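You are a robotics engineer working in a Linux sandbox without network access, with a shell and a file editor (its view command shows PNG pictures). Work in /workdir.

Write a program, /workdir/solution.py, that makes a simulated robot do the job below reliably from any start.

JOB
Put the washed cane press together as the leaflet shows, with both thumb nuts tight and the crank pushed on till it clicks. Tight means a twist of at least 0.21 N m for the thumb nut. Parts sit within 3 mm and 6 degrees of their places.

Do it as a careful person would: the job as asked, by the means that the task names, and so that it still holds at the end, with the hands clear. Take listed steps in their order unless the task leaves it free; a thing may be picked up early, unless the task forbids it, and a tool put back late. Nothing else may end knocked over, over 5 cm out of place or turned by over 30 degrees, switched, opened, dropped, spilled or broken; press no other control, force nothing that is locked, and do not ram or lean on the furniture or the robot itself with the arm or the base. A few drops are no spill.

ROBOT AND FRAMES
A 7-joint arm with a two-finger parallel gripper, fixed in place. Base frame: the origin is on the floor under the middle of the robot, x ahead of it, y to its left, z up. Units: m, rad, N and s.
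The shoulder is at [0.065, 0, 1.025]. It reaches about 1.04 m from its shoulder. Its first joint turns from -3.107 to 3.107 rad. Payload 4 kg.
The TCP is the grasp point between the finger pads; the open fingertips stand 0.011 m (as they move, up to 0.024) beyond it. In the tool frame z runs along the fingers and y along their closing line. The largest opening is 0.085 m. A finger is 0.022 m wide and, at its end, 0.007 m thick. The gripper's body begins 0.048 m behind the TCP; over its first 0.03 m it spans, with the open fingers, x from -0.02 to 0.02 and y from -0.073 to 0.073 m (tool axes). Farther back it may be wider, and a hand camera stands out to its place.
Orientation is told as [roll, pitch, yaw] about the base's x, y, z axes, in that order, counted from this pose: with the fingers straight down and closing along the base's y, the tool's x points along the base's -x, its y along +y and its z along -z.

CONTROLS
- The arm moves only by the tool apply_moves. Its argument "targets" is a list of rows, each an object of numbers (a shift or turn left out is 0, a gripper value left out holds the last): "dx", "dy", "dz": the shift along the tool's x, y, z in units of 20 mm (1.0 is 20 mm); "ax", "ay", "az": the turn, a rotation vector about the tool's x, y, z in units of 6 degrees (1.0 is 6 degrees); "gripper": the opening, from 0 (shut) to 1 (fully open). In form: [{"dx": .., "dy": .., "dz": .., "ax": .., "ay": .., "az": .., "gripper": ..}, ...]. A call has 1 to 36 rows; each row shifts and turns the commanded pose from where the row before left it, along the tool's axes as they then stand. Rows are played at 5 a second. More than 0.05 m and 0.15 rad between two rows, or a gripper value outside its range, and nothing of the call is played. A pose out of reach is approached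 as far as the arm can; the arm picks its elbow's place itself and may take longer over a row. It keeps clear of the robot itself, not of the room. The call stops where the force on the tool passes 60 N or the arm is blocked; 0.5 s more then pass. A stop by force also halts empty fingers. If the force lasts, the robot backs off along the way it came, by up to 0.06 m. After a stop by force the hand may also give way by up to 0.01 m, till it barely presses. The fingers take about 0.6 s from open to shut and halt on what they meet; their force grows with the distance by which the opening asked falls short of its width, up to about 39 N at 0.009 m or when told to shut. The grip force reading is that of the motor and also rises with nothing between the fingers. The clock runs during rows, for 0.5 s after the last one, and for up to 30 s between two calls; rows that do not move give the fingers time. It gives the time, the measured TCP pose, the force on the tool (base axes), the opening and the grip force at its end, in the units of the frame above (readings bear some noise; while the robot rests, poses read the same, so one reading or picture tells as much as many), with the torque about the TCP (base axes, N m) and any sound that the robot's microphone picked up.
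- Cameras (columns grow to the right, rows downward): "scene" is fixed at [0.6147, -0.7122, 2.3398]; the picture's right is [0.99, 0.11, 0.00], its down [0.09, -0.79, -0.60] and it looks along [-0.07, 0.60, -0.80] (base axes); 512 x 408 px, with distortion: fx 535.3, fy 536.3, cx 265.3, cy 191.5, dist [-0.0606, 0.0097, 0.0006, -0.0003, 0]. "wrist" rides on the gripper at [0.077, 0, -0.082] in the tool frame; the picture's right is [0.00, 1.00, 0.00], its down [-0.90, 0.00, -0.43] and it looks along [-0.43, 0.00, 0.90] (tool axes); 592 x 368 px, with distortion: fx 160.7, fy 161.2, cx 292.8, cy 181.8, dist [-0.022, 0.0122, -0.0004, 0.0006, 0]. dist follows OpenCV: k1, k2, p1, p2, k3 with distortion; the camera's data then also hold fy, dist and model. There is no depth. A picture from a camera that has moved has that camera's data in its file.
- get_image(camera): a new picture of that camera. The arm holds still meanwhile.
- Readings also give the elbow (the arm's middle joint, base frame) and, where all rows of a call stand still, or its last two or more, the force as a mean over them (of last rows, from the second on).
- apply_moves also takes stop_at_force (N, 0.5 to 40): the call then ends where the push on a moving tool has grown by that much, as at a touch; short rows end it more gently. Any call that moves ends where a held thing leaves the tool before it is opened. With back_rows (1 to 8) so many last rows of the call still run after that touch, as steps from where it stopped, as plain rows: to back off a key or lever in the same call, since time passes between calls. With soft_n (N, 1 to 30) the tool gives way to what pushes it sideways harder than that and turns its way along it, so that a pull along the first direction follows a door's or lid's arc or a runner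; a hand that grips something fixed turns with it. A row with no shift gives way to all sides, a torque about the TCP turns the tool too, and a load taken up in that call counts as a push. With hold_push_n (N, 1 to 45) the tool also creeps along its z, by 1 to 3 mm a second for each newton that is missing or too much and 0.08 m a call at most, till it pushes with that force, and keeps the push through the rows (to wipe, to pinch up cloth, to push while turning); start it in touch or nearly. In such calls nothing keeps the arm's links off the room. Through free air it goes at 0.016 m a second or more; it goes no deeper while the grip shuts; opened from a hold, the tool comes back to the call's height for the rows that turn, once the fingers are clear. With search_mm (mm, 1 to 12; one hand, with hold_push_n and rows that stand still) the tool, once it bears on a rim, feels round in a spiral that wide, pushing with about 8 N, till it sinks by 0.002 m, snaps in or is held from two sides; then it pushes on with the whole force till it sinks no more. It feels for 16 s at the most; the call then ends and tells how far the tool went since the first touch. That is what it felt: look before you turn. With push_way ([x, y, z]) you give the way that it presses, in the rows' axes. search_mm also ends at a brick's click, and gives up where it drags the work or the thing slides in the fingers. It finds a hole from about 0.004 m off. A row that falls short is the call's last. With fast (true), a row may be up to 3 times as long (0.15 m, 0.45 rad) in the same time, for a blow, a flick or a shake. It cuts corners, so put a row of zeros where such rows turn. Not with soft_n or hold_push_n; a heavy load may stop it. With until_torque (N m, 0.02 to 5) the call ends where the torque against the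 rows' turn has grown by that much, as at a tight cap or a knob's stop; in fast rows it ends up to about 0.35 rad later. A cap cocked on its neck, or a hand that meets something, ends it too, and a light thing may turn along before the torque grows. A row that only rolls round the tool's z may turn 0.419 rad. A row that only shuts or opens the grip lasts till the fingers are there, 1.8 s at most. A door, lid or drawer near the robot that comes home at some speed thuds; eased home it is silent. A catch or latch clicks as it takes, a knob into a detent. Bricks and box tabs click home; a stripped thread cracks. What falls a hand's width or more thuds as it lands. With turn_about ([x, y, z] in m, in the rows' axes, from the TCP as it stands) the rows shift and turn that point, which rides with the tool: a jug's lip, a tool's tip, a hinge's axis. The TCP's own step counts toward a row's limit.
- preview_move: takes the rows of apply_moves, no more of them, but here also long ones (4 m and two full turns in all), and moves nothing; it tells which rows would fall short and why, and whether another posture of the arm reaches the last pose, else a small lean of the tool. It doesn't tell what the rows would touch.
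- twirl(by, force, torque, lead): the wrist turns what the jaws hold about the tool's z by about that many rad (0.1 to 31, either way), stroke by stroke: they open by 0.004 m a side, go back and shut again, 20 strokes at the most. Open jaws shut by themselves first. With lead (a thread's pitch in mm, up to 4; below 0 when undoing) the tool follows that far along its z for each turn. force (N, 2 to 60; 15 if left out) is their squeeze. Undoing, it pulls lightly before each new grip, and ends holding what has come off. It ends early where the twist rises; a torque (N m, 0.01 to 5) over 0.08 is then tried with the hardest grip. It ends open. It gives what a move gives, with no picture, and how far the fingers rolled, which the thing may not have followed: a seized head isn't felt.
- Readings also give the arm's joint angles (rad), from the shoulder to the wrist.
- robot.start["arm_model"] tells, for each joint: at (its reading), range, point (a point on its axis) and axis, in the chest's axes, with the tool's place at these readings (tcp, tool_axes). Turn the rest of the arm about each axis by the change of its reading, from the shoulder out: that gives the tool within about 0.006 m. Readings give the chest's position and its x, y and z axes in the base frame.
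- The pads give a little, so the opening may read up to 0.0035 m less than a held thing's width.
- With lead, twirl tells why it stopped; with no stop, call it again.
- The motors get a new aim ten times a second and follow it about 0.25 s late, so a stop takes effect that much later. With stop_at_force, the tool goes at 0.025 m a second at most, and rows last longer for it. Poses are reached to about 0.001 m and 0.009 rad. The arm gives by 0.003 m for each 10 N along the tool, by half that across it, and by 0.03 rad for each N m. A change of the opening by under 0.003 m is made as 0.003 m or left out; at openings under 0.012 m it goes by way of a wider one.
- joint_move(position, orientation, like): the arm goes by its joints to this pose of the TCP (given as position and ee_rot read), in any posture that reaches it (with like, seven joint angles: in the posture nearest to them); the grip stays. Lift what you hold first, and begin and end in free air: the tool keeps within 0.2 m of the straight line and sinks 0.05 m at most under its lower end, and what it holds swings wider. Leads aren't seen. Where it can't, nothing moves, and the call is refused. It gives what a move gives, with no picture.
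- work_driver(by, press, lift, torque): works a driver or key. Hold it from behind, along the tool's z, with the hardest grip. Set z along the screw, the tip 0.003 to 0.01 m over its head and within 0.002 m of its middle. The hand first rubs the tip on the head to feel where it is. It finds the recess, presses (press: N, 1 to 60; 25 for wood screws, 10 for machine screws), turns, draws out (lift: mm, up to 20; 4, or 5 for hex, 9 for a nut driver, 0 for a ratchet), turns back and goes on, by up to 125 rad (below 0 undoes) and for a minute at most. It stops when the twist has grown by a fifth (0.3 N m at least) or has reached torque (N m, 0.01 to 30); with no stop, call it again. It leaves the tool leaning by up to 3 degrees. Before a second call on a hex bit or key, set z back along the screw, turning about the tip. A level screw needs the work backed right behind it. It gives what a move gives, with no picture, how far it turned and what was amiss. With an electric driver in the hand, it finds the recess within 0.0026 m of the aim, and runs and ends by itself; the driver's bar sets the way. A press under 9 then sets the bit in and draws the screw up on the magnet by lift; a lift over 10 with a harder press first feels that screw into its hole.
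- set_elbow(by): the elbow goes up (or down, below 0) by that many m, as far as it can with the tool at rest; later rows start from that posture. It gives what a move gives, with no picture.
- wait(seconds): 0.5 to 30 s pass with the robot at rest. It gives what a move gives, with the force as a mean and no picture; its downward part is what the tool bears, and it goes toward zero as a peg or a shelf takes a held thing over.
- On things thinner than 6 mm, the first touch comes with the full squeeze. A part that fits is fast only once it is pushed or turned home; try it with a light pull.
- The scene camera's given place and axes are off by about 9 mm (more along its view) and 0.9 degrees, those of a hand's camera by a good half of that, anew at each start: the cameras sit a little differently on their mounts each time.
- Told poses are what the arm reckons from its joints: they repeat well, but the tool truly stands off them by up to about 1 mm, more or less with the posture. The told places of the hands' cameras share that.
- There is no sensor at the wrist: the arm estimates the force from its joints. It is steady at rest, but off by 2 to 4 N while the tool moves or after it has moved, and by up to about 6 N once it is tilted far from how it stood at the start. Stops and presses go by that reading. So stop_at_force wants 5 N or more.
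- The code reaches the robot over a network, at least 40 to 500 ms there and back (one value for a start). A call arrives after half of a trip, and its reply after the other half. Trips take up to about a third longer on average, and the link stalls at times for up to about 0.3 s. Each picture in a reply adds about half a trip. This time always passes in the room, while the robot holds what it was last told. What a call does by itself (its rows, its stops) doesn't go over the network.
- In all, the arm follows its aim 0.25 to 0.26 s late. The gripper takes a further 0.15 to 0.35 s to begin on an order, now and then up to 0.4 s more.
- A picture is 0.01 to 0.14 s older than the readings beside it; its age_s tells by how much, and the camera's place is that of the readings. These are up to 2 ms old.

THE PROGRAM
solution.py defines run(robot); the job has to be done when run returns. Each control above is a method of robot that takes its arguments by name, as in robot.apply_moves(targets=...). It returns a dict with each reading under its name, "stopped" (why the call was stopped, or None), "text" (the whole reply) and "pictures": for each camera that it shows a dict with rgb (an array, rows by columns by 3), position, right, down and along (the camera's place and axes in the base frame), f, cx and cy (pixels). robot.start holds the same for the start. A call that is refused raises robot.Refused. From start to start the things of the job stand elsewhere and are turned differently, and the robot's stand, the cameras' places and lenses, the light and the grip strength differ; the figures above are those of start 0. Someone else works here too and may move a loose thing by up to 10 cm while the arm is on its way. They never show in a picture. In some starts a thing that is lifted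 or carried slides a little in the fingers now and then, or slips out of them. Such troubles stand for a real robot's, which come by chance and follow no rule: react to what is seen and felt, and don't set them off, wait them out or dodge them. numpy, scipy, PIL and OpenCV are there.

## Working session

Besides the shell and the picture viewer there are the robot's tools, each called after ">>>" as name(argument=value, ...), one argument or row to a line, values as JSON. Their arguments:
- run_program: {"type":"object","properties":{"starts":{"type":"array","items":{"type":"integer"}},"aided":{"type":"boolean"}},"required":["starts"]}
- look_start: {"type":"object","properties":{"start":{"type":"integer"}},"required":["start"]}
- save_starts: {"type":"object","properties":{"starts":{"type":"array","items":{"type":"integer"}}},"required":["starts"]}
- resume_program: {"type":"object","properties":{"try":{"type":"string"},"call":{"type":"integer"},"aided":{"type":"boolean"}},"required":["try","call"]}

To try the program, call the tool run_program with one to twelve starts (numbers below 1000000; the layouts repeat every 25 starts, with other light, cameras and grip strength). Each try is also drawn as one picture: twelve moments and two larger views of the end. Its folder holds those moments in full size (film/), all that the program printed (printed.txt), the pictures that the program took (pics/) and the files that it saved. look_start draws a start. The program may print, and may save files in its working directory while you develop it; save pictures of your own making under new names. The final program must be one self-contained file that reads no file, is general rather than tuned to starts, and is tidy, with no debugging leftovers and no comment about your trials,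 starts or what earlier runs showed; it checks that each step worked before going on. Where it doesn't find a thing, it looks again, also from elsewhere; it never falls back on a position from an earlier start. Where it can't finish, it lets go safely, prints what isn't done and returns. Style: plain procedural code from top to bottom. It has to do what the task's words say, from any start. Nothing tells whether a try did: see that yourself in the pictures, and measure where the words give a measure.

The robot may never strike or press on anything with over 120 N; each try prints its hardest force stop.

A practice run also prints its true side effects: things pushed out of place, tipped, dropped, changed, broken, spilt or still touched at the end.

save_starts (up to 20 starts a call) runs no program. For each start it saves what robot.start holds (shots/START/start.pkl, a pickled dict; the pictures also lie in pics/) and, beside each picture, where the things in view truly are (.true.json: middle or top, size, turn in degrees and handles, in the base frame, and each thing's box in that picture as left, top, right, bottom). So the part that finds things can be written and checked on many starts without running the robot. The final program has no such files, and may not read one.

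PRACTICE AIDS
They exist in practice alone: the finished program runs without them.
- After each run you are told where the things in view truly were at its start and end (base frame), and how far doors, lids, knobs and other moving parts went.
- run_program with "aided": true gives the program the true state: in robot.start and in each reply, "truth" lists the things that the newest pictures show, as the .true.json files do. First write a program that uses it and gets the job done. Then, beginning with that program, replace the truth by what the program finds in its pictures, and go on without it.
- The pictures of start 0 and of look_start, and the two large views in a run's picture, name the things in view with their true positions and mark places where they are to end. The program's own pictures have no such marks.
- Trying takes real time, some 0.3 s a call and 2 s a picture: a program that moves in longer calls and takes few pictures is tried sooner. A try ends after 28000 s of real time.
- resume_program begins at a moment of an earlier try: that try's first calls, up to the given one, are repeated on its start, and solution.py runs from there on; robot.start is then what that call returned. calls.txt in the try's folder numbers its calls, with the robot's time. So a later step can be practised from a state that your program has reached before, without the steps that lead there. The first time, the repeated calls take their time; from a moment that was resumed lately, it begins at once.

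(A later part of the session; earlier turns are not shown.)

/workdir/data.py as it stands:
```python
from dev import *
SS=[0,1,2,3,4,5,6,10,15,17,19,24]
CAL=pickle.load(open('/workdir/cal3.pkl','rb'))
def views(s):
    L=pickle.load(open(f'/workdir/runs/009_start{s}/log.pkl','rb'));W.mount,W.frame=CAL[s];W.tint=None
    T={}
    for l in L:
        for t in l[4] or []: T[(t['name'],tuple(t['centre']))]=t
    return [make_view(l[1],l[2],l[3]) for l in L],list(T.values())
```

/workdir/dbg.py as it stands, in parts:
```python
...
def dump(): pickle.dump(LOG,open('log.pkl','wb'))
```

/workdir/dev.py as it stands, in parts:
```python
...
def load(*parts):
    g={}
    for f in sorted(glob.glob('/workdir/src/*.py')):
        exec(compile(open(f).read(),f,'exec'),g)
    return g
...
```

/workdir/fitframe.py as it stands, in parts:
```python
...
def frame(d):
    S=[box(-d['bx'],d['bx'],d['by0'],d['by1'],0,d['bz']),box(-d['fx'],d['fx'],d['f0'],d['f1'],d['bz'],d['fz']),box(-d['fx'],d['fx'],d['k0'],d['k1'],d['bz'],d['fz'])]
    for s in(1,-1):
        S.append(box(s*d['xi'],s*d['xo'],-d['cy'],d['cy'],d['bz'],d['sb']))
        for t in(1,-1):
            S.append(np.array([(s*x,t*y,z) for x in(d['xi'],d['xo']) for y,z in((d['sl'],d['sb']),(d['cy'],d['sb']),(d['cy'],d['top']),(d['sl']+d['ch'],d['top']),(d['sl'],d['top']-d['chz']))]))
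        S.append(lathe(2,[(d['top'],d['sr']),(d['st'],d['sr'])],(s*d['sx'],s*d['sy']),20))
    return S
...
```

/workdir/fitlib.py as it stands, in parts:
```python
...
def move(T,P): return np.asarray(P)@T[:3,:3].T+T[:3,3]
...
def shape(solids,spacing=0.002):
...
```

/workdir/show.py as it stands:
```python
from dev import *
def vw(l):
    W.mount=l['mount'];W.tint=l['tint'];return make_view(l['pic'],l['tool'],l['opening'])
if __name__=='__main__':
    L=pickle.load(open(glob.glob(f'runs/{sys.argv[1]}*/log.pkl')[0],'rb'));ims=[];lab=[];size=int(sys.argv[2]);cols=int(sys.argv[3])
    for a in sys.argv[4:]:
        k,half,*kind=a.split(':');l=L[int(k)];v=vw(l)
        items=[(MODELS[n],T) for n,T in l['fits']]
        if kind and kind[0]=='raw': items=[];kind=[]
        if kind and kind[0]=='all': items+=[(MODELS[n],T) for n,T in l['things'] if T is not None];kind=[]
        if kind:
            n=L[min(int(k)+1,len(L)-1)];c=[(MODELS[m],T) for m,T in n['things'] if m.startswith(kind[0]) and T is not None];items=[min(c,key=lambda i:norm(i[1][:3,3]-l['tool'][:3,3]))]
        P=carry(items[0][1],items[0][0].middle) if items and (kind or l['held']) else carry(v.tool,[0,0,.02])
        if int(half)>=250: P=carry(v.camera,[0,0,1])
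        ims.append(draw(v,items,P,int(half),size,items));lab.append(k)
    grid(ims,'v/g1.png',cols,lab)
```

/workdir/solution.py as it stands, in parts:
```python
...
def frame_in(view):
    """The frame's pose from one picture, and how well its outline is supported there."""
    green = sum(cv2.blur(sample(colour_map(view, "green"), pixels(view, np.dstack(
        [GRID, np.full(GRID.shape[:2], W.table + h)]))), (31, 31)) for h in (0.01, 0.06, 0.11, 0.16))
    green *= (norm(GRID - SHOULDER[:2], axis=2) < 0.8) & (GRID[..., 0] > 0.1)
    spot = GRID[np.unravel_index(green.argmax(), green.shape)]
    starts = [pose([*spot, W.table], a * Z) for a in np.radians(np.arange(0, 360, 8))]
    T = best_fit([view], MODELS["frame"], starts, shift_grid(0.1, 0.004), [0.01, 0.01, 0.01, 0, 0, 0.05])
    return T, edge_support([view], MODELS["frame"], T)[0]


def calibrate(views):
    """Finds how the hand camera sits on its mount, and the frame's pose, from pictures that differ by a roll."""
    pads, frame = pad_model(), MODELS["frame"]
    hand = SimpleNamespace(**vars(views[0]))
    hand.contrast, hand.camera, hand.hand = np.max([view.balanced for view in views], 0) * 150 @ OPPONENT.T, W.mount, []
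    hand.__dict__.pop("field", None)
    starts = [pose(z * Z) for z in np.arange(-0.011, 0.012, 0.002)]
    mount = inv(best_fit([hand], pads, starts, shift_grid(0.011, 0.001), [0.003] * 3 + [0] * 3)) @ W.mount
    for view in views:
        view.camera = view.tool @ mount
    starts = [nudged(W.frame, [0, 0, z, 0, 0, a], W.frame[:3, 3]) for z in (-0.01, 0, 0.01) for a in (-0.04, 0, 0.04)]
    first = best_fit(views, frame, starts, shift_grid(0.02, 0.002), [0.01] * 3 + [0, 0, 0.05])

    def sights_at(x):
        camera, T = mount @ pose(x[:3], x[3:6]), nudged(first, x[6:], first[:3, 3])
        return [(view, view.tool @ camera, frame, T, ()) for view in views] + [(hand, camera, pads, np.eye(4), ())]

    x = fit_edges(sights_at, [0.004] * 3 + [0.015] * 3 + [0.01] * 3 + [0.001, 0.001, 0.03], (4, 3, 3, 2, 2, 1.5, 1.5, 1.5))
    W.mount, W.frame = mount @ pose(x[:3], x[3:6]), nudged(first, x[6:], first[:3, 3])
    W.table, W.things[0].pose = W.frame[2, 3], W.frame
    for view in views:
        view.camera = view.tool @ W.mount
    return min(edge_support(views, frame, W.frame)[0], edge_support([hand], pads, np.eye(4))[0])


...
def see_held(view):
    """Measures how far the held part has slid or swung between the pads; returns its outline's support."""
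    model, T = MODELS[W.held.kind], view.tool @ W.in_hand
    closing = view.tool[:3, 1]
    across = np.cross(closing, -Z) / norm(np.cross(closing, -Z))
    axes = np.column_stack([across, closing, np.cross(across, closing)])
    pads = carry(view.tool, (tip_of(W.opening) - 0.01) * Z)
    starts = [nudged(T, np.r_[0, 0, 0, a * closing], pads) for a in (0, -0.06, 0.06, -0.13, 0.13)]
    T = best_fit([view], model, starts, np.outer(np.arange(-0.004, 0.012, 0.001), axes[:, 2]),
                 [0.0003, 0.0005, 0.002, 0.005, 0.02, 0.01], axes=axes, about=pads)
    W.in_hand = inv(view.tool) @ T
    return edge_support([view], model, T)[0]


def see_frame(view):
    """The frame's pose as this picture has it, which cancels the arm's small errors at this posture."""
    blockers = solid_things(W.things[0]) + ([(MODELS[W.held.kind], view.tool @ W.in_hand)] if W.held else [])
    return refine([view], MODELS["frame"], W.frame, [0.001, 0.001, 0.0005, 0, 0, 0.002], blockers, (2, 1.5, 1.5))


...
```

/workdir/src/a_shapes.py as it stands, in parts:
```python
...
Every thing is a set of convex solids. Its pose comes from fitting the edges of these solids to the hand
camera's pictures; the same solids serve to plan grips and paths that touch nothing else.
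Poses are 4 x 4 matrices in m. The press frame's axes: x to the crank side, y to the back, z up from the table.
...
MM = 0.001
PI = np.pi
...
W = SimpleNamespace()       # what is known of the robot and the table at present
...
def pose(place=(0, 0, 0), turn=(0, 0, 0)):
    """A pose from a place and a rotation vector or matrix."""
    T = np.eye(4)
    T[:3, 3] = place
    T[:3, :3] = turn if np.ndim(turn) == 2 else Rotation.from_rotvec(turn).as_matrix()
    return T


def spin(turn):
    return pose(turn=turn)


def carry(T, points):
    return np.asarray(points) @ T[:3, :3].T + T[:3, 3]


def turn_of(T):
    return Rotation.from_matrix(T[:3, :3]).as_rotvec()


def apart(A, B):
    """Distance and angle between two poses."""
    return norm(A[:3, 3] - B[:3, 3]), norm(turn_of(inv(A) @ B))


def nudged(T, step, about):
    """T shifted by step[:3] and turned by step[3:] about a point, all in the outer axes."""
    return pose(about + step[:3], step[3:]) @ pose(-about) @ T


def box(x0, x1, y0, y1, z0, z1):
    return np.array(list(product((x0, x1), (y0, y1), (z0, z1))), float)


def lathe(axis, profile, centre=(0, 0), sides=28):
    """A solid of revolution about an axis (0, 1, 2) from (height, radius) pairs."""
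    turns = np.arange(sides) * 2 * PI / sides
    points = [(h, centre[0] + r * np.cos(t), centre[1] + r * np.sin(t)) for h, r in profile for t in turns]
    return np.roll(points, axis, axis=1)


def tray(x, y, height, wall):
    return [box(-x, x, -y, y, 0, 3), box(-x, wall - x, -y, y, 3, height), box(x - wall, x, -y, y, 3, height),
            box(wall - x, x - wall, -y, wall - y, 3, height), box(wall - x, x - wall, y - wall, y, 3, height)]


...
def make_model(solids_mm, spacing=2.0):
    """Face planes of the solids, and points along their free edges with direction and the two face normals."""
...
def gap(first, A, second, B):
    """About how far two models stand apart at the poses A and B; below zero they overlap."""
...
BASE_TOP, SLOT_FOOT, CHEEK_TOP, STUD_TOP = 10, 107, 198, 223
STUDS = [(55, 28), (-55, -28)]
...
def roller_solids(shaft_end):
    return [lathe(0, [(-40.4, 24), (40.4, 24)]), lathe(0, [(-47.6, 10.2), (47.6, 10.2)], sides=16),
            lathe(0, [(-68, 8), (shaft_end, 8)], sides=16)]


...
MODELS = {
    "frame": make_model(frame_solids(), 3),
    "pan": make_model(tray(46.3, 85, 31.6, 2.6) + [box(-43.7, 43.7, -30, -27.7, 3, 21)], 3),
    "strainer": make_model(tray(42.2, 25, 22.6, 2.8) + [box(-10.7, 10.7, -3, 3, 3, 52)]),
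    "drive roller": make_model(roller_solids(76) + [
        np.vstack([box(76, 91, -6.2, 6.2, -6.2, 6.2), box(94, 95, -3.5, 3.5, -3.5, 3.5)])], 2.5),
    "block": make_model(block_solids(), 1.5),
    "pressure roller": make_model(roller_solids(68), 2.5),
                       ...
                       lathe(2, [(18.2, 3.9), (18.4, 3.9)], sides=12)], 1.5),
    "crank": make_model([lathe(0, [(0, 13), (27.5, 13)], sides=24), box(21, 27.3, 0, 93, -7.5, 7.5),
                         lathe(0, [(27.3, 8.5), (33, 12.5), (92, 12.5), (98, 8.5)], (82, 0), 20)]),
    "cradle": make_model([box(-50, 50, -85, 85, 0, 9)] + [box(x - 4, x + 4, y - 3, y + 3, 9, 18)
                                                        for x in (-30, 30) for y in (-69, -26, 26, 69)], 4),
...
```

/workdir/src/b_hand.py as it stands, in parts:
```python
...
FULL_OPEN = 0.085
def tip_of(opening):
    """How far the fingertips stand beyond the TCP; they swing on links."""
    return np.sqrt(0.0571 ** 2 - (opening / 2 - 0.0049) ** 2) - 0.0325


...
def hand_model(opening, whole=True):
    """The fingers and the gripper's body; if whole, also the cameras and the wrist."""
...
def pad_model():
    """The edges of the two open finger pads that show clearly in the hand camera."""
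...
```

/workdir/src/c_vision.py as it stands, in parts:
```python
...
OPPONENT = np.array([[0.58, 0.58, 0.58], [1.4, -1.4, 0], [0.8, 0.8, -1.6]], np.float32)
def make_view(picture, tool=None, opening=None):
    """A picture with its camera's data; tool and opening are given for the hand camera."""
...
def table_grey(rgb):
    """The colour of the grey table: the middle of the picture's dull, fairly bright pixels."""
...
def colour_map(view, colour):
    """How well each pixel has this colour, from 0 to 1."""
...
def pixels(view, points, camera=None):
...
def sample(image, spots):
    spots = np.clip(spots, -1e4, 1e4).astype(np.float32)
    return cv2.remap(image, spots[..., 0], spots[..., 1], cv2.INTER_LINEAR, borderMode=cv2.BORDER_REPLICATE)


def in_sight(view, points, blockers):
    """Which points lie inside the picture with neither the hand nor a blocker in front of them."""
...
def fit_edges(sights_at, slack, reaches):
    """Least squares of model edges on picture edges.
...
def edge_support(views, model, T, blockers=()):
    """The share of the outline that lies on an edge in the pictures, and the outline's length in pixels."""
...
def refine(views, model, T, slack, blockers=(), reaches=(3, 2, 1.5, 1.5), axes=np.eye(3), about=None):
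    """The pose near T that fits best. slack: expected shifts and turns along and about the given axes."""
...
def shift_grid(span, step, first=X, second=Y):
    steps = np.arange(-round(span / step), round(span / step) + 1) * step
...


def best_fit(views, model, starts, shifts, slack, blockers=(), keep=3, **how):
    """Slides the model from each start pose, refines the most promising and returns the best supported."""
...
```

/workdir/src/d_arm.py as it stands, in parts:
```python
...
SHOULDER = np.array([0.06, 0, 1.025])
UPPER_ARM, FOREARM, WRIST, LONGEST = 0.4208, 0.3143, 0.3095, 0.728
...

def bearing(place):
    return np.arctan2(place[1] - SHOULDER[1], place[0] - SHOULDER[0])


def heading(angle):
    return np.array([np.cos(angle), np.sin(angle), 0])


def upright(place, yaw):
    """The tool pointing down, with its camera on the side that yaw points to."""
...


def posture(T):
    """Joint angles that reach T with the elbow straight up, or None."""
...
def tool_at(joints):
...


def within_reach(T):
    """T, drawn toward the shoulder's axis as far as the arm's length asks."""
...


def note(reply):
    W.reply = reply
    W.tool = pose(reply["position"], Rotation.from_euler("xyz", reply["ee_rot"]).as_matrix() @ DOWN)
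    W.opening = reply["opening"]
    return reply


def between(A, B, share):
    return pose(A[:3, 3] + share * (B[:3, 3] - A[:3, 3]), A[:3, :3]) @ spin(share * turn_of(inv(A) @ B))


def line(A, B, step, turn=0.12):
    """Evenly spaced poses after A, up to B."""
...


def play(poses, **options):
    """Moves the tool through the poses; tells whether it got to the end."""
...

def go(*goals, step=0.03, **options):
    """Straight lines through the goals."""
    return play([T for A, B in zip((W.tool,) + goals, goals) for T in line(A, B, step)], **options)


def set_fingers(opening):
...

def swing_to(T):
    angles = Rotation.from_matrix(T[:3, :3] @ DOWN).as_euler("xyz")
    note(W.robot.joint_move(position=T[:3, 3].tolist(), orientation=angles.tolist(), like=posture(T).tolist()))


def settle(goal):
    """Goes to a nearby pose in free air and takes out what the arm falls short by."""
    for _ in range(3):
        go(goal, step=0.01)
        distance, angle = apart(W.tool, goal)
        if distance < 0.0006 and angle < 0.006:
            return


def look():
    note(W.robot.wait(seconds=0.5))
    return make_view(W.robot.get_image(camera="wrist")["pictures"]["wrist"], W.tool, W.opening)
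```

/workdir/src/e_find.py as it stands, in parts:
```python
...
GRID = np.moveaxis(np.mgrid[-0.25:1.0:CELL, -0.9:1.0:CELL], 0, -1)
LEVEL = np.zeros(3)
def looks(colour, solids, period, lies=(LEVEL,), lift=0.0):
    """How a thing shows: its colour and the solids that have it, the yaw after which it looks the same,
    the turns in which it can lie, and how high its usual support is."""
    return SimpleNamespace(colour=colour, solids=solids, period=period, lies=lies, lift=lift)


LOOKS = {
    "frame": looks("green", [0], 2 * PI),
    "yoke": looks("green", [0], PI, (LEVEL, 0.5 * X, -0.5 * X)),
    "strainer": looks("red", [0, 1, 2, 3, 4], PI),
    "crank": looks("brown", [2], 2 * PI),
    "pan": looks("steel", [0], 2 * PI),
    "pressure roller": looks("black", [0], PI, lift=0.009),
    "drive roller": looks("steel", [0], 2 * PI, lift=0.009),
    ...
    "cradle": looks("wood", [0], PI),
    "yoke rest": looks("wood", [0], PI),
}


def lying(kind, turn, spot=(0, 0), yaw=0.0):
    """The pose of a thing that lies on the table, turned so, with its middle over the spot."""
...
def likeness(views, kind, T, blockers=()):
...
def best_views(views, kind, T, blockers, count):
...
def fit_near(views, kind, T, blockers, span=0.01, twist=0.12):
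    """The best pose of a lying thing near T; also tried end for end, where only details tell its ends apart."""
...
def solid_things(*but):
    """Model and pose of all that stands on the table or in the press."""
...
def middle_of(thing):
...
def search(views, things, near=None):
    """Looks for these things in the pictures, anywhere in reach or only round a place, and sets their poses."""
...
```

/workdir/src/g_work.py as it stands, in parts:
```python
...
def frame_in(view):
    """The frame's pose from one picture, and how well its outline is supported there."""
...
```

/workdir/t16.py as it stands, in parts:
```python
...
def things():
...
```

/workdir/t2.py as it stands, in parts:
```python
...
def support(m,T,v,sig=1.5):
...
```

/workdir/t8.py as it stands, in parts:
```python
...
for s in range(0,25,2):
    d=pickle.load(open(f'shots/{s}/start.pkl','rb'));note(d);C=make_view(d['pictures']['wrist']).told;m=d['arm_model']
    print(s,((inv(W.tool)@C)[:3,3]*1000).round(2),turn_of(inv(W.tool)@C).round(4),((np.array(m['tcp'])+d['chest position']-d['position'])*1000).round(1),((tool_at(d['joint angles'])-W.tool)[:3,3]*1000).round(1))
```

View /workdir/v/g1.png

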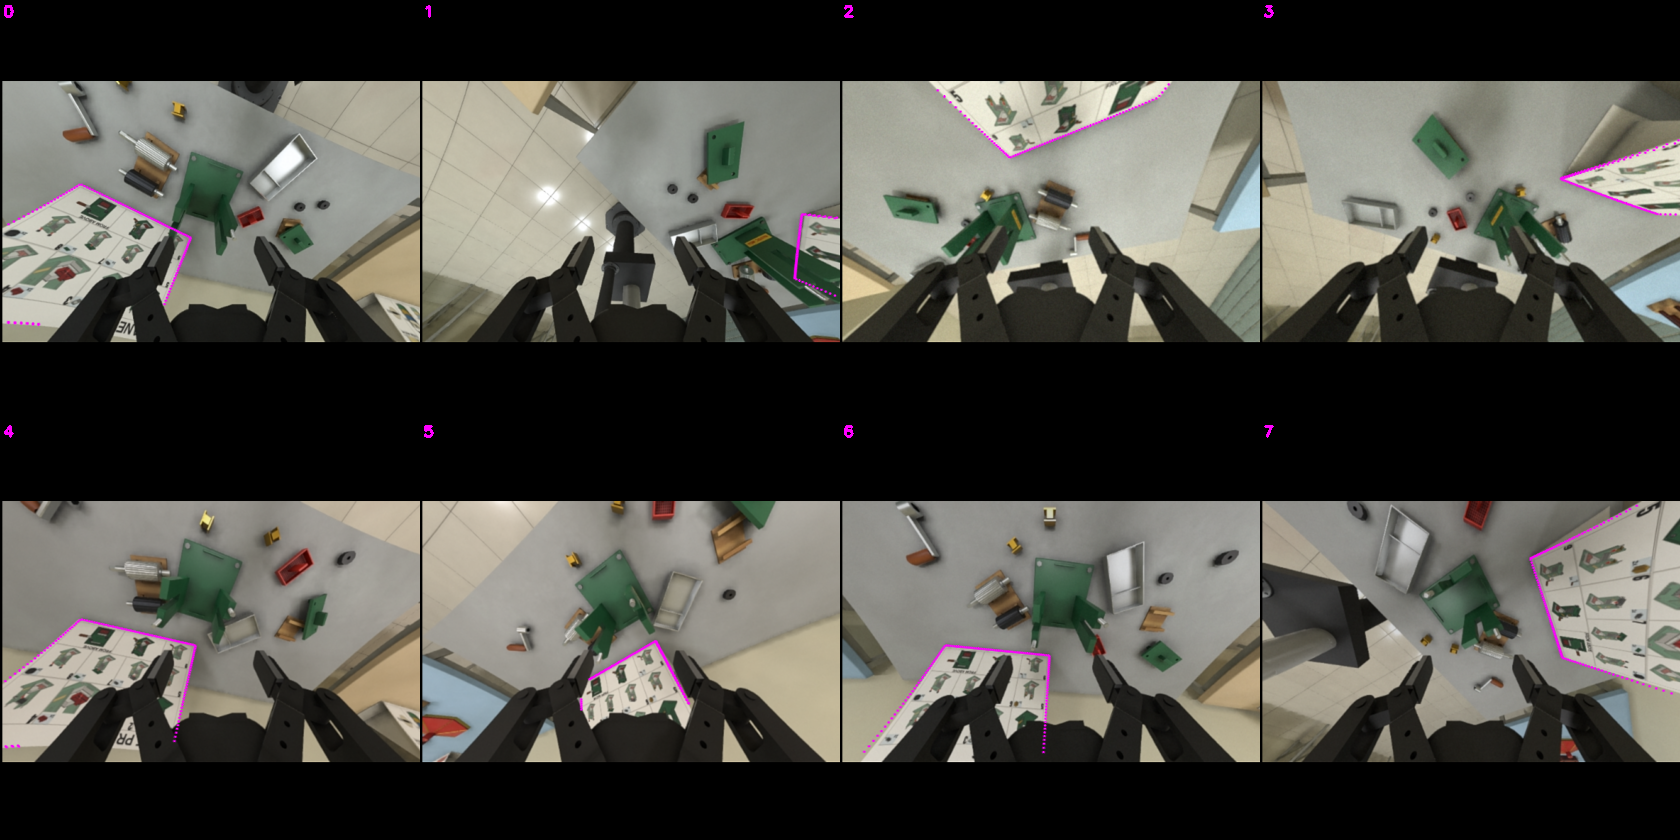

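```bash
cd /workdir; python - <<'E'
p='src/a_shapes.py';s=open(p).read()
a=s.index('    "drive roller": make_model');b=s.index('    "block": make_model')
s=s[:a]+'''    "drive roller": make_model(roller_solids(76) + [hexagon([(76, 7.6), (91, 7.6), (95, 4.95)], PI / 2)], 2),
'''+s[b:]
a=s.index('    "crank": make_model');b=s.index('    "cradle": make_model')
s=s[:a]+'''    "crank": make_model([lathe(0, [(0, 13), (28, 13)], sides=24), box(20.4, 26.8, 0, 90, -7, 7),
                         lathe(0, [(26.8, 9), (34, 12.6), (92.4, 12.6), (98, 8.3)], (82, 0), 20),
                         hexagon([(-0.3, 7.85), (0, 7.85)], 0)]),
    "leaflet": make_model([[(x, y, z) for x in (-210, 210) for y, z in ((-95, 0), (-91, 0), (46, 265), (50, 265))],
                           [(x, y, z) for x in (-150, 150) for y, z in ((-88, 0), (96, 0), (30, 220))]], 8),
'''+s[b:]
s=s.replace('''def tray(''','''def hexagon(profile, roll):
    return carry(spin(roll * X), lathe(0, profile, sides=6))


def tray(''')
open(p,'w').write(s)
E
cat > t23.py <<'E'
from show import *
import data
def find_leaflet(scene,hint,views):
    model=MODELS['leaflet']
    starts=[hint@pose([0,.3,0],a*Z) for a in np.radians(np.arange(-36,37,3))]
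    T=best_fit([scene],model,starts,shift_grid(.48,.008),[.01,.01,.002,0,0,.05],keep=4)
    s0=edge_support([scene],model,T)[0]
    T=W.frame@inv(hint)@T;T0=T
    views=best_views(views,'leaflet',T,[],4)
    T=best_fit(views,model,[T@spin(a*Z) for a in(-.04,-.02,0,.02,.04)],shift_grid(.04,.003),[.01,.01,0,0,0,.05])
    return T,s0,edge_support(views,model,T)[0],apart(T,T0)
for s in data.SS:
    V,T=data.views(s);t=[t for t in T if t['name']=='leaflet'];W.table=W.frame[2,3]
    st=pickle.load(open(f'shots/{s}/start.pkl','rb'));sc=make_view(st['pictures']['scene']);hint,_=frame_in(sc);t0=time.time()
    P,s0,s1,d=find_leaflet(sc,hint,V)
    print(s,round(s0,2),round(s1,2),np.round(d,3),t and ((P[:2,3]-t[0]['centre'][:2])*1e3).round(),t and round(np.degrees(turn_of(P)[2])-t[0]['yaw']),round(time.time()-t0,1))
E
python t23.py
```

```text
0 0.67 0.7 [0.009 0.001] [] [] 6.2
1 0.56 0.8 [0.004 0.011] [-1. -1.] 0 6.4
2 0.63 0.62 [0.005 0.012] [0. 1.] 0 5.9
3 0.72 0.8 [0.004 0.005] [1. 1.] 0 5.9
4 0.55 0.77 [0.002 0.007] [ 1. -0.] 0 6.6
5 0.76 0.79 [0.003 0.006] [ 0. -1.] 0 6.4
6 0.72 0.69 [0.005 0.004] [-1. -1.] 0 6.5
10 0.54 0.81 [0.013 0.014] [ 1. -1.] 0 6.8
15 0.71 0.62 [0.002 0.006] [ 1. -0.] 0 6.3
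17 0.65 0.56 [0.011 0.007] [0. 1.] 1 7.0
19 0.8 0.76 [0.003 0.001] [-1.  2.] 0 6.3
24 0.73 0.76 [0.004 0.009] [1. 1.] 0 6.3
```

```bash
cd /workdir; cp -r src src_v1; cat > src/f_plan.py <<'E'


# ---------------------------------------------------------------- grips and ways

def pinch(point, closing, width, bite, room=16, cost=0.0, way=-Z):
    """A place to hold a part (mm): the point between the pads, their closing line, the part's width there,
    how far beyond the point the fingers may reach along their way, and how much wider they open."""
    return SimpleNamespace(point=np.array(point) * MM, closing=closing, width=width * MM, bite=bite * MM,
                           opening=min((width + room) * MM, FULL_OPEN), cost=cost, way=way)


def roller_pinches():
    return [pinch((0, 0, 0), np.cos(a) * Y + np.sin(a) * Z, 48, 12 - 14 * abs(a), 14, abs(a),
                  np.sin(a) * Y - np.cos(a) * Z) for a in (0, 0.2, -0.2, 0.35, -0.35)]


PINCHES = {
    "pan": [pinch((0, -83.7, 22), Y, 2.7, 14, 22), pinch((0, -83.7, 22), Y, 2.7, 8, 16, 0.4),
            pinch((0, -28.8, 14), Y, 2.5, 8, 22, 1),
            pinch((45, 0, 22), X, 2.7, 14, 22, 1), pinch((-45, 0, 22), X, 2.7, 14, 22, 1)],
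    "strainer": [pinch((0, 0, 44), Y, 6, 12), pinch((0, 0, 44), X, 22, 12, cost=0.1)],
    "drive roller": roller_pinches(),
    "block": [pinch((0, 0, 27), X, 23, 7.5, 14), pinch((0, 0, 24), Y, 28, 10, 14, 1)],
    "pressure roller": roller_pinches(),
    "yoke": [pinch((0, 0, 22), Y, 14, 11), pinch((0, 0, 22), X, 43, 11, cost=0.1)],
    "nut": [pinch((0, 0, 11), heading(k * PI / 6), 31.5, 7, 14) for k in range(6)],
    "crank": [pinch((x, 0, 0), Y, 26, 10.5, 14, 0.04 * (7 - x)) for x in (7, 5, 3, 1)]
    + [pinch((50, 82, 0), Y, 25, 10, 14, 0.3)],
}


@lru_cache
def grips_of(kind):
    """Each pinch with the camera on either side and with leans about the closing line; poses in the part's axes."""
    grips = []
    for spot, side, lean in product(PINCHES[kind], (1, -1), np.radians(np.arange(-48, 49, 6))):
        along = Rotation.from_rotvec(lean * spot.closing).apply(spot.way)
        depth = (spot.bite - 0.011 * abs(np.sin(lean))) / np.cos(lean)
        axes = np.column_stack([np.cross(side * spot.closing, along), side * spot.closing, along])
        grips.append(SimpleNamespace(**vars(spot), pose=pose(spot.point + along * (depth - tip_of(spot.width)), axes)))
    return grips


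def lean_of(T):
    return np.arccos(np.clip(-T[2, 2], -1, 1))


def way_up(T, height):
    """Poses from T straight up to the height, drawn in where the arm's length asks."""
    rise = max(height - T[2, 3], 0)
    way = [within_reach(pose(h * Z) @ T) for h in np.linspace(0, rise, 2 + int(rise / 0.03))]
    crowding = 0.36 - norm(way[-1][:2, 3] - SHOULDER[:2])
    if crowding > 0:
        way += line(way[-1], pose(crowding * heading(bearing(way[-1][:3, 3]))) @ way[-1], 0.03)
    return way


def backed_off(T, distance, out=Z):
    """T moved in the plane of the pads, as nearly along the way out as that allows."""
    way = out - out @ T[:3, 1] * T[:3, 1]
    return within_reach(pose(distance * way / norm(way)) @ T)


def clearance(model, poses, obstacles):
    """The least gap between a model at these poses and the obstacles or the table."""
    least = 0.03
    for T in poses:
        corners = carry(T, model.corners)
        least = min(least, corners[:, 2].min() - W.table + 0.002)
        for other, P in obstacles:
            others = carry(P, other.corners)
            if (corners.min(0) < others.max(0) + least).all() and (others.min(0) < corners.max(0) + least).all():
                least = min(least, gap(model, T, other, P))
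        if least < 0:
            break
    return least


def strain(T):
    """How awkward a tool pose is for the arm; infinite where the arm can't work."""
    joints = posture(T) if lean_of(T) < 1.05 and abs(T[2, 1]) < 0.87 else None
    if joints is None or (T[:3, 3] - WRIST * T[:3, 2])[2] < W.table + 0.2:
        return np.inf
    outward = -T[:3, 2] @ heading(bearing(T[:3, 3]))
    return (lean_of(T) ** 2 + 2 * max(abs(joints[6]) - 2.4, 0) ** 2 + 2 * max(0.35 - abs(joints[5]), 0)
            + 2 * max(0.4 - joints[3], 0) + 0.02 * abs(joints[6]) + 2 * max(outward - 0.3, 0))


def place(T, entry=0.02, out=Z, seat=False):
    """Where a part lies or is to go, and how far and which way it moves straight to come free from there."""
    return SimpleNamespace(pose=T, entry=entry, out=out, seat=seat)


def way_gap(spot, grip, kind, obstacles):
    """The least gap on the way between a place and carrying height, with the open hand or with the part in it."""
    T, model, hand = spot.pose @ grip.pose, MODELS[kind], hand_model(grip.opening)
    free = pose((spot.entry + 0.005) * spot.out) @ T
    way = [T, backed_off(T, 0.015, spot.out)] + way_up(backed_off(T, 0.03, spot.out), W.table + 0.31)
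    if any(posture(step) is None for step in way + [free]):
        return -1
    least = 0.03
    for solid, poses, against, allowance in (
            (hand, [T, backed_off(T, 0.015), backed_off(T, 0.03)], [(model, spot.pose)], 0.003),
            (hand_model(grip.width), [T], obstacles, 0), (hand, way, obstacles, 0),
            (model, [step @ inv(grip.pose) for step in way_up(pose(0.01 * Z) @ free, W.table + 0.31)], obstacles, 0.003)):
        if least > 0:
            least = min(least, clearance(solid, poses, against) + allowance)
    return least


def cheapest_route(costs, seats):
    """The (place, grip) pairs that lead from place 0 to a seat in at most three moves; costs[place, grip]."""
    to_go, moves = np.where(seats, 0, np.inf), {}
    for _ in range(3):
        arrivals = costs + to_go[:, None]
        totals = costs + arrivals.min(0) + 2
        for k in np.flatnonzero(totals.min(1) < to_go):
            grip = totals[k].argmin()
            to_go[k], moves[k] = totals[k, grip], (grip, arrivals[:, grip].argmin())
    route, k = [], 0
    while k in moves:
        grip, after = moves[k]
        route += [(k, grip), (after, grip)]
        k = after
    return route


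def plan_move(thing, goals):
    """The easiest grip and the place to go next, on a route that ends at one of the goals that are seats."""
    obstacles, grips, places = solid_things(thing), grips_of(thing.kind), [place(thing.pose)] + goals
    costs = np.array([[grip.cost / 2 + strain(spot.pose @ grip.pose) for grip in grips] for spot in places])
    seats, checked = np.array([spot.seat for spot in places]), set()
    if thing.kind == "crank":       # it can only be pushed on straight when held by the hub
        costs[np.ix_(seats, [grip.point[1] > 0 for grip in grips])] = np.inf
    while route := cheapest_route(costs, seats):
        fresh = [pair for pair in route if pair not in checked]
        if not fresh:
            return grips[route[0][1]], places[route[1][0]]
        k, g = fresh[0]
        least = way_gap(places[k], grips[g], thing.kind, obstacles)
        costs[k, g] += 150 * max(0.006 - least, 0) if least > 0.001 else np.inf
        checked.add((k, g))


def parking_places(thing):
    """Poses on free stretches of the table where a part can be put down for a new grip."""
    hull = ConvexHull(W.known_table).equations
    spots = GRID[::5, ::5].reshape(-1, 2)
    spots = spots[(spots @ hull[:, :2].T + hull[:, 2]).max(1) < -0.04]
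    taken = np.vstack([carry(T, model.points[::4])[:, :2] for model, T in solid_things(thing)])
    room = np.array([norm(taken - spot, axis=1).min() for spot in spots]) - MODELS[thing.kind].radius
    merit = np.minimum(room, 0.06) - 0.25 * np.abs(norm(spots - SHOULDER[:2], axis=1) - 0.5)
    places = []
    for _ in range(2):
        best = merit.argmax()
        if room[best] > 0.005:
            places += [place(lying(thing.kind, turn, spots[best], yaw))
                       for turn in LOOKS[thing.kind].rests for yaw in np.arange(12) * PI / 6]
        merit[norm(spots - spots[best], axis=1) < 0.12] = -1
    return places


def travel(goal):
    """Up, across by the joints at a height that clears the press and the leaflet, and down to the goal."""
    load = [(hand_model(round(W.opening, 3), False), np.eye(4))] + ([(MODELS[W.held.kind], W.in_hand)] if W.held else [])
    corners = np.vstack([carry(T, model.corners) for model, T in load])
    tall = [(MODELS[thing.kind], thing.pose) for thing in W.things if thing.kind == "leaflet" and thing.pose is not None]
    for height in W.table + np.arange(0.27, 0.5, 0.015):
        up, down = way_up(W.tool, height), way_up(goal, height)
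        start, end = posture(up[-1]), posture(down[-1])
        if end is None:
            continue
        across = [tool_at(q) for q in np.linspace(W.reply["joint angles"] if start is None else start, end, 15)]
        if (min(carry(T, corners)[:, 2].min() for T in across) > W.table + 0.25
                and min(clearance(model, [T @ P for T in across], tall) for model, P in load) > 0.025):
            break
    else:
        raise Setback("there is no free way across")
    if len(up) > 2 or W.tool[2, 3] < height - 0.002:
        move(up[1:])
    swing_to(down[-1])
    if apart(down[-1], goal)[0] > 0.002:
        move(down[-2::-1])
E
python - <<'E'
p='/workdir/src/d_arm.py';s=open(p).read()
s=s.replace('''def bearing(place):''','''class Setback(Exception):
    """A move that did not work out, and may work when tried afresh."""


def bearing(place):''')
s=s.replace('''    W.opening = reply["opening"]
    return reply
''','''    W.opening = reply["opening"]
    W.clicked |= "click" in str(reply.get("heard"))
    if W.held and W.opening < 0.5 * W.grip.width:
        thing, W.held = W.held, None
        thing.pose, thing.dropped_at = None, carry(W.tool @ W.in_hand, MODELS[thing.kind].middle)
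        raise Setback(f"the {thing.kind} left the fingers")
    return reply
''')
s=s.replace('''def go(*goals, step=0.03, **options):
    """Straight lines through the goals."""
    return play([T for A, B in zip((W.tool,) + goals, goals) for T in line(A, B, step)], **options)
''','''def move(poses):
    """Moves through free air."""
    if not play(poses):
        raise Setback(W.reply["stopped"])


def go(goal, step=0.03):
    move(line(W.tool, goal, step))
''')
s=s.replace('''    note(W.robot.joint_move(position=T[:3, 3].tolist(), orientation=angles.tolist(), like=posture(T).tolist()))
''','''    if note(W.robot.joint_move(position=T[:3, 3].tolist(), orientation=angles.tolist(), like=posture(T).tolist()))["stopped"]:
        raise Setback(W.reply["stopped"])
''')
s=s.replace("        go(goal, step=0.01)\n","        go(goal, 0.01)\n")
s=s.replace('''def look():''','''def press(way, force, rows=3, **options):
    """Pushes along a direction (base axes) with a steady force."""
    return note(W.robot.apply_moves(targets=[{"dz": 0.0}] * rows, hold_push_n=force,
                                    push_way=(way @ W.tool[:3, :3]).tolist(), **options))


def look():''')
open(p,'w').write(s)
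p='/workdir/src/e_find.py';s=open(p).read()
s=s.replace("return SimpleNamespace(colour=colour, solids=solids, period=period, lies=lies, lift=lift)","return SimpleNamespace(colour=colour, solids=solids, period=period, lies=lies, rests=(LEVEL,), lift=lift)")
s=s.replace('''    "yoke rest": looks("wood", [0], PI),
''','''    "yoke rest": looks("wood", [0], PI),
    "leaflet": looks("steel", [0], 2 * PI),
''')
open(p,'w').write(s)
E
cat > /workdir/src/g_work.py <<'E'


# ---------------------------------------------------------------- getting to know the table

CAMERA_MOUNT = pose([0.0769, 0, -0.0815], [-0.3488, -0.349, 1.5428])
LOOSE_KINDS = ("yoke", "strainer", "crank", "pan", "pressure roller", "drive roller", "block", "block", "nut", "nut",
               "cradle", "yoke rest")


def all_of(kind):
    return [thing for thing in W.things if thing.kind == kind]


def loose_things():
    return [thing for thing in W.things if not thing.fixed and thing is not W.held]


def lookout(angle, reach=0.6, height=0.3):
    return within_reach(upright([*(SHOULDER + reach * heading(angle))[:2], W.table + height], angle))


def frame_in(view):
    """The frame's pose from one picture, and how well its outline is supported there."""
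    green = sum(cv2.blur(sample(colour_map(view, "green"), pixels(view, np.dstack(
        [GRID, np.full(GRID.shape[:2], W.table + h)]))), (31, 31)) for h in (0.01, 0.06, 0.11, 0.16))
    green *= (norm(GRID - SHOULDER[:2], axis=2) < 0.8) & (GRID[..., 0] > 0.1)
    spot = GRID[np.unravel_index(green.argmax(), green.shape)]
    starts = [pose([*spot, W.table], a * Z) for a in np.radians(np.arange(0, 360, 8))]
    T = best_fit([view], MODELS["frame"], starts, shift_grid(0.1, 0.004), [0.01, 0.01, 0.01, 0, 0, 0.05])
    return T, edge_support([view], MODELS["frame"], T)[0]


def calibrate(views):
    """Finds how the hand camera sits on its mount, and the frame's pose, from pictures that differ by a roll."""
    pads, frame = pad_model(), MODELS["frame"]
    hand = SimpleNamespace(**vars(views[0]))
    hand.contrast, hand.camera, hand.hand = np.max([view.balanced for view in views], 0) * 150 @ OPPONENT.T, W.mount, []
    hand.__dict__.pop("field", None)
    starts = [pose(z * Z) for z in np.arange(-0.011, 0.012, 0.002)]
    mount = inv(best_fit([hand], pads, starts, shift_grid(0.011, 0.001), [0.003] * 3 + [0] * 3)) @ W.mount
    for view in views:
        view.camera = view.tool @ mount
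    starts = [nudged(W.frame, [0, 0, z, 0, 0, a], W.frame[:3, 3]) for z in (-0.01, 0, 0.01) for a in (-0.04, 0, 0.04)]
    first = best_fit(views, frame, starts, shift_grid(0.02, 0.002), [0.01] * 3 + [0, 0, 0.05])

    def sights_at(x):
        camera, T = mount @ pose(x[:3], x[3:6]), nudged(first, x[6:], first[:3, 3])
        return [(view, view.tool @ camera, frame, T, ()) for view in views] + [(hand, camera, pads, np.eye(4), ())]

    x = fit_edges(sights_at, [0.004] * 3 + [0.015] * 3 + [0.01] * 3 + [0.001, 0.001, 0.03], (4, 3, 3, 2, 2, 1.5, 1.5, 1.5))
    W.mount, W.frame = mount @ pose(x[:3], x[3:6]), nudged(first, x[6:], first[:3, 3])
    W.table, W.things[0].pose = W.frame[2, 3], W.frame
    for view in views:
        view.camera = view.tool @ W.mount
    return min(edge_support(views, frame, W.frame)[0], edge_support([hand], pads, np.eye(4))[0])


def find_frame(hint):
    """Finds the frame with the hand camera, trying the hinted direction first; returns the pictures taken over it."""
    for angle in (bearing(hint[:3, 3]), 0.5, -0.2, 1.1, -0.8):
        travel(lookout(angle, 0.5, 0.33))
        W.frame, support = frame_in(look())
        if support < 0.25:
            continue
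        above = within_reach(upright(carry(W.frame, [0, -0.02, 0.3]), bearing(W.frame[:3, 3])))
        views = []
        for roll in (-1.35, -2.7, 0, 1.35, 2.7):
            swing_to(above @ spin(roll * Z))
            views.append(look())
        if calibrate(views) > 0.45:
            tint = np.median([table_grey(view.rgb) for view in views], 0)
            W.tint = tint / tint.mean()
            return views
        W.mount, W.table, W.things[0].pose = CAMERA_MOUNT, USUAL_TABLE, None
    raise Setback("the press frame isn't to be seen")


def find_leaflet(scene, hint, views):
    """The leaflet's stand, which the hand has to keep clear of; hint is the frame as the scene picture has it."""
    model = MODELS["leaflet"]
    starts = [hint @ pose(0.3 * Y, a * Z) for a in np.radians(np.arange(-36, 37, 3))]
    T = best_fit([scene], model, starts, shift_grid(0.48, 0.008), [0.01, 0.01, 0.002, 0, 0, 0.05], keep=4)
    T = W.frame @ inv(hint) @ T
    views = best_views(views, "leaflet", T, [], 4)
    starts = [T @ spin(a * Z) for a in (-0.04, -0.02, 0, 0.02, 0.04)]
    T = best_fit(views, model, starts, shift_grid(0.04, 0.003), [0.01, 0.01, 0, 0, 0, 0.05])
    return T if edge_support(views, model, T)[0] > 0.35 else None


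def sweep(offsets, reach=0.6):
    views = []
    for offset in offsets:
        travel(lookout(bearing(W.frame[:3, 3]) + offset, reach))
        views.append(look())
    return views


def survey():
    scene = make_view(W.robot.start["pictures"]["scene"])
    hint, _ = frame_in(scene)
    views = find_frame(hint)
    all_of("leaflet")[0].pose = find_leaflet(scene, hint, views)
    views += sweep((-0.7, -0.35, 0.3, 0.6, 0.95))
    search(views, loose_things())
    W.known_table = np.vstack([carry(T, model.corners)[:, :2] for model, T in solid_things(*all_of("leaflet"))])


def look_for(things, near=None):
    """Looks for things that aren't where they were: first round the place where they were, then all over."""
    if near is not None:
        views = []
        for side in (-1.2, 1.2):
            travel(lookout(bearing(near), max(norm(near[:2] - SHOULDER[:2]), 0.36), 0.27) @ spin(side * Z))
            views.append(look())
        search(views, things, near)
    for reach in (0.6, 0.42):
        missing = [thing for thing in things if thing.pose is None]
        if missing:
            search(sweep((-1.1, -0.7, -0.35, 0, 0.35, 0.7, 1.1), reach), missing)


def has_moved(view, thing):
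    """Whether a picture that shows the thing's place plainly has no such thing there."""
    blockers = solid_things(thing)
    if in_sight(view, carry(thing.pose, MODELS[thing.kind].points[::5]), blockers).mean() < 0.6:
        return False
    T = fit_near([view], thing.kind, thing.pose, blockers, 0.004, 0)
    return likeness([view], thing.kind, T, blockers) < 0.25


# ---------------------------------------------------------------- handling

def see_held(view):
    """Measures how far the held part has slid or swung between the pads; returns its outline's support."""
    model, T = MODELS[W.held.kind], view.tool @ W.in_hand
    closing = view.tool[:3, 1]
    across = np.cross(closing, -Z) / norm(np.cross(closing, -Z))
    axes = np.column_stack([across, closing, np.cross(across, closing)])
    pads = carry(view.tool, (tip_of(W.opening) - 0.01) * Z)
    starts = [nudged(T, np.r_[0, 0, 0, a * closing], pads) for a in (0, -0.06, 0.06, -0.13, 0.13)]
    T = best_fit([view], model, starts, np.outer(np.arange(-0.004, 0.012, 0.001), axes[:, 2]),
                 [0.0003, 0.0005, 0.002, 0.005, 0.02, 0.01], axes=axes, about=pads)
    W.in_hand = inv(view.tool) @ T
    return edge_support([view], model, T)[0]


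def see_frame(view):
    """The frame's pose as this picture has it, which cancels the arm's small errors at this posture."""
    blockers = solid_things(W.things[0]) + ([(MODELS[W.held.kind], view.tool @ W.in_hand)] if W.held else [])
    return refine([view], MODELS["frame"], W.frame, [0.001, 0.001, 0.0005, 0, 0, 0.002], blockers, (2, 1.5, 1.5))


def close_in(thing, grip):
    """Brings the open hand just over the thing and measures it; tells whether all round it is as planned."""
    planned, views = thing.pose, []
    travel(backed_off(thing.pose @ grip.pose, 0.1))
    set_fingers(grip.opening)
    for distance in (0.04, 0.035):
        views.append(look())
        spot, blockers = middle_of(thing), solid_things(thing)
        thing.pose = fit_near(views, thing.kind, thing.pose, blockers, 0.008, 0.05)
        gone = [thing] if likeness(views[-1:], thing.kind, thing.pose, blockers) < 0.3 else []
        gone += [other for other in loose_things() if other is not thing and other.pose is not None and len(views) == 1
                 and norm((middle_of(other) - spot)[:2]) < 0.16 + MODELS[other.kind].radius and has_moved(views[-1], other)]
        if gone:
            look_for(gone, np.mean([middle_of(other) for other in gone], 0))
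            return False
        distance_off, angle_off = apart(planned, thing.pose)
        if distance_off > 0.006 or angle_off > 0.15:
            return False
        settle(backed_off(thing.pose @ grip.pose, distance))
    return True


def take(thing, seats):
    """Picks the thing up; returns the place that this grip can bring it to."""
    for _ in range(5):
        if thing.pose is None:
            look_for([thing], thing.dropped_at)
        if thing.pose is None:
            raise Setback(f"the {thing.kind} isn't to be seen")
        plan = plan_move(thing, seats) or plan_move(thing, seats + parking_places(thing))
        if plan is None:
            raise Setback(f"there is no grip on the {thing.kind} as it lies")
        grip, goal = plan
        if close_in(thing, grip):
            break
    else:
        raise Setback(f"the {thing.kind} isn't seen clearly")
    if not play(line(W.tool, thing.pose @ grip.pose, 0.005), stop_at_force=10):
        raise Setback(f"the fingers met something over the {thing.kind}")
    set_fingers(0)
    if abs(W.opening - grip.width) > min(0.003, 0.5 * grip.width):
        raise Setback(f"the fingers did not close on the {thing.kind} as meant")
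    W.held, W.grip, W.in_hand = thing, grip, inv(W.tool) @ thing.pose
    W.in_hand[1, 3] -= carry(W.in_hand, grip.point)[1]
    go(within_reach(pose(0.04 * Z) @ W.tool), 0.01)
    see_held(look())
    return goal


def aim(goal, distance):
    """Holds the part this far short of its place, by fresh pictures; returns the place as these have it."""
    for _ in range(2):
        view = look()
        see_held(view)
        target = see_frame(view) @ inv(W.frame) @ goal.pose if goal.seat else goal.pose
        settle(pose(distance * goal.out) @ target @ inv(W.in_hand))
    return target


def short_of(target, out):
    """How far the held part still is from the target, along the way out."""
    middle = MODELS[W.held.kind].middle
    return (carry(W.tool @ W.in_hand, middle) - carry(target, middle)) @ out


def advance(target, out):
    """Moves the held part straight in till it touches something."""
    left = short_of(target, out)
    if left < 0.006 or play(line(W.tool, pose((0.005 - left) * out) @ W.tool, 0.004), stop_at_force=9):
        play(line(W.tool, pose((-0.008 - short_of(target, out)) * out) @ W.tool, 0.001), stop_at_force=6)


def misfit(kind, T, target):
    """How far the part's middle is from its place, and by what angle it is turned from it."""
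    middle = MODELS[kind].middle
    return norm(carry(T, middle) - carry(target, middle)), apart(T, target)[1]


def put(goal):
    """Sets the held part into its place, feeling for the way in where it catches; returns the place as seen."""
    travel(within_reach(pose((goal.entry + 0.015) * goal.out) @ goal.pose @ inv(W.in_hand)))
    height = goal.entry + 0.005
    for _ in range(4):
        target = aim(goal, height)
        advance(target, goal.out)
        if goal.seat and short_of(target, goal.out) > 0.002:
            press(-goal.out, 8, search_mm=4)
            advance(target, goal.out)
        see_held(look())
        distance, angle = misfit(W.held.kind, W.tool @ W.in_hand, target)
        if short_of(target, goal.out) < 0.002 and distance < 0.004 and angle < 0.09 or not goal.seat:
            return target
        go(pose((height - short_of(target, goal.out)) * goal.out) @ W.tool, 0.005)
    raise Setback(f"the {W.held.kind} doesn't go into its place")


def let_go():
    W.held.pose, W.held = W.tool @ W.in_hand, None
    set_fingers(W.grip.opening)


def is_seated(thing, target):
    """Whether a picture from just above shows the part in its place; also notes where it is."""
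    view, model, blockers = look(), MODELS[thing.kind], solid_things(thing)
    thing.pose = refine([view], model, thing.pose, [0.001] * 3 + [0.015] * 3, blockers)
    distance, angle = misfit(thing.kind, thing.pose, target)
    return edge_support([view], model, thing.pose, blockers)[0] > 0.25 and distance < 0.003 and angle < 0.09
E
cat > /workdir/src/h_job.py <<'E'


# ---------------------------------------------------------------- the leaflet's steps

DRIVE_AXIS, YOKE_TOP, NUT_START, SHAFT_END, HUB_HOME = 115, 206, 213, 95, 76.5
NUT_TORQUE, NUT_PITCH = 0.32, 1.25


def seats_at(x, y, z, turns, entry, out=Z):
    """The seats at a place in the frame (mm) for these turns of the part."""
    return [place(W.frame @ pose(np.array([x, y, z]) * MM, turn), entry * MM, W.frame[:3, :3] @ out, True) for turn in turns]


def seats_of(kind, number):
    either_way = (LEVEL, PI * Z)
    rolls = (0, 0.2, -0.2, 0.35, -0.35)
    if kind == "pan":
        return seats_at(0, -28.6, 12, [LEVEL], 190)
    if kind == "strainer":
        pan = carry(inv(W.frame) @ all_of("pan")[0].pose, [0, -0.0562, 0]) / MM
        return seats_at(pan[0], pan[1], 16, either_way, 30)
    if kind == "drive roller":
        return seats_at(0, 0, DRIVE_AXIS, [roll * X for roll in rolls], 92)
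    if kind == "block":
        return seats_at(55 * (1 - 2 * number), 0, 123, either_way, 76)
    if kind == "pressure roller":
        return seats_at(0, 0, 168, [(spin(end) @ spin(roll * X))[:3, :3] for end in either_way for roll in rolls], 39)
    if kind == "yoke":
        return seats_at(0, 0, 198.5, either_way, 26)
    if kind == "nut":
        return seats_at(*STUDS[number], NUT_START, [k * PI / 6 * Z for k in range(12)], STUD_TOP - NUT_START)
    roll = see_shaft()
    return seats_at(HUB_HOME, 0, DRIVE_AXIS, [(roll + k * PI / 3) * X for k in (-1, 0, 1)], SHAFT_END - HUB_HOME + 3, X)


def see_shaft():
    """How the hexagon on the drive roller's end is turned, from a corner that points to the back."""
    model, views = make_model([hexagon([(76, 7.6), (91, 7.6), (95, 4.95)], 0)], 1), []
    for x, z, lean in ((0.125, 0.125, 0.3), (0.115, 0.115, 0.55)):
        T = W.frame @ pose([x, 0, z], lean * Y) @ upright([0, 0, 0], 0)
        if views:
            go(T)
        else:
            travel(T)
            set_fingers(FULL_OPEN)
        views.append(look())
    starts = [W.frame @ pose([x, 0, DRIVE_AXIS * MM], a * X) for a in np.radians(np.arange(-30, 30, 6)) for x in (-0.001, 0.001)]
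    T = best_fit(views, model, starts, shift_grid(0.0012, 0.0004, W.frame[:3, 1], Z), [0.001, 0.0007, 0.0005, 0.1, 0, 0],
                 keep=6, axes=W.frame[:3, :3], reaches=(2, 1.5, 1.5))
    return turn_of(inv(W.frame) @ T)[0]


def tighten(nut):
    """Runs a nut that sits on its stud down to the yoke and tightens it, with the hand upright over it."""
    centre = nut.pose[:3, 3]
    facing = np.arctan2(W.tool[1, 0], W.tool[0, 0])
    over = upright(centre + (tip_of(0.032) + 0.002) * Z, facing)
    if apart(W.tool, over)[1] > 0.02:
        go(backed_off(W.tool, 0.025), 0.01)
        settle(pose(0.025 * Z) @ over)
    play(line(W.tool, over, 0.003), stop_at_force=10)
    rolled = 0
    for _ in range(6):
        reply = note(W.robot.twirl(by=31, force=15, torque=NUT_TORQUE, lead=NUT_PITCH))
        rolled += reply["fingers rolled"]
        if reply["stopped"]:
            break
    go(backed_off(W.tool, 0.035), 0.01)
    nut.pose = pose((YOKE_TOP * MM + W.table - centre[2]) * Z) @ nut.pose
    return "torque asked" in str(reply["stopped"])


def push_on(goal):
    """Slides the crank's hub onto the shaft and pushes till it clicks."""
    travel(within_reach(pose((goal.entry + 0.015) * goal.out) @ goal.pose @ inv(W.in_hand)))
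    W.clicked = False
    target = aim(goal, goal.entry)
    press(-goal.out, 8, search_mm=4)
    for force in (20, 32, 45):
        if not W.clicked:
            press(-goal.out, force, 6)
    return target


def fit_part(thing, number):
    """Brings one part into its place; tells whether it sits there."""
    seats = seats_of(thing.kind, number)
    for _ in range(4):
        goal = take(thing, seats)
        if goal.seat:
            break
        put(goal)
        let_go()
        go(backed_off(W.tool, 0.035), 0.01)
    else:
        return False
    if thing.kind == "crank":
        target = push_on(goal)
        return W.clicked
    target = put(goal)
    let_go()
    if thing.kind == "nut":
        return tighten(thing) and is_seated(thing, pose((YOKE_TOP - NUT_START) * MM * Z) @ target)
    go(backed_off(W.tool, 0.035), 0.01)
    return is_seated(thing, target)


USUAL_TABLE = 0.74
ORDER = (("pan", 0), ("strainer", 0), ("drive roller", 0), ("block", 0), ("block", 1), ("pressure roller", 0),
         ("yoke", 0), ("nut", 0), ("nut", 1), ("crank", 0))


def begin(robot):
    W.robot, W.mount, W.tint, W.table, W.held, W.clicked = robot, CAMERA_MOUNT, None, USUAL_TABLE, None, False
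    W.things = [SimpleNamespace(kind=kind, pose=None, fixed=kind not in LOOSE_KINDS, dropped_at=None)
                for kind in ("frame", "leaflet") + LOOSE_KINDS]
    note(robot.start)
E
cd /workdir; python - <<'E'
# offline: convert the old state and time the crank plan
from dev import *
S=pickle.load(open('runs/013_start1/state_375.pkl','rb'));vars(W).update(S)
for t in W.things: t.fixed=t.kind not in('crank','cradle','yoke rest');t.dropped_at=None
for t,st in zip([t for t in W.things if t.kind=='nut'],STUDS): t.pose=W.frame@pose(np.array([*st,206])*MM)
W.things.insert(1,SimpleNamespace(kind='leaflet',pose=pose([.854,.389,W.table],np.radians(-58)*Z),fixed=True,dropped_at=None))
S0=pickle.load(open('runs/010_start1/state_33.pkl','rb'))
W.known_table=np.vstack([carry(t.pose,MODELS[t.kind].corners)[:,:2] for t in S0['things']]);W.clicked=False
pickle.dump(dict(vars(W)),open('v/s375.pkl','wb'))
c=all_of('crank')[0]
seats=seats_at(HUB_HOME,0,DRIVE_AXIS,[(PI/6+k*PI/3)*X for k in(-1,0,1)],21,X)
t0=time.time();p=plan_move(c,seats);print(p,time.time()-t0)
for i in range(2):
    t0=time.time();pp=parking_places(c);p=plan_move(c,seats) or plan_move(c,seats+pp);print(len(pp),time.time()-t0,p[0].point,np.degrees(lean_of(p[0].pose)),p[0].pose[:3,0].round(2),p[1].seat,p[1].pose[:3,3].round(3),np.degrees(turn_of(inv(W.frame)@p[1].pose)).round())
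    print(posture(p[1].pose@p[0].pose).round(2),way_gap(p[1],p[0],'crank',solid_things(c)))
    if p[1].seat: break
    c.pose=p[1].pose
E
```

```text
Traceback (most recent call last):
  File "<stdin>", line 8, in <module>
  File "/workdir/src/a_shapes.py", line 38, in carry
    return np.asarray(points) @ T[:3, :3].T + T[:3, 3]
                                ~^^^^^^^^
TypeError: 'NoneType' object is not subscriptable
```

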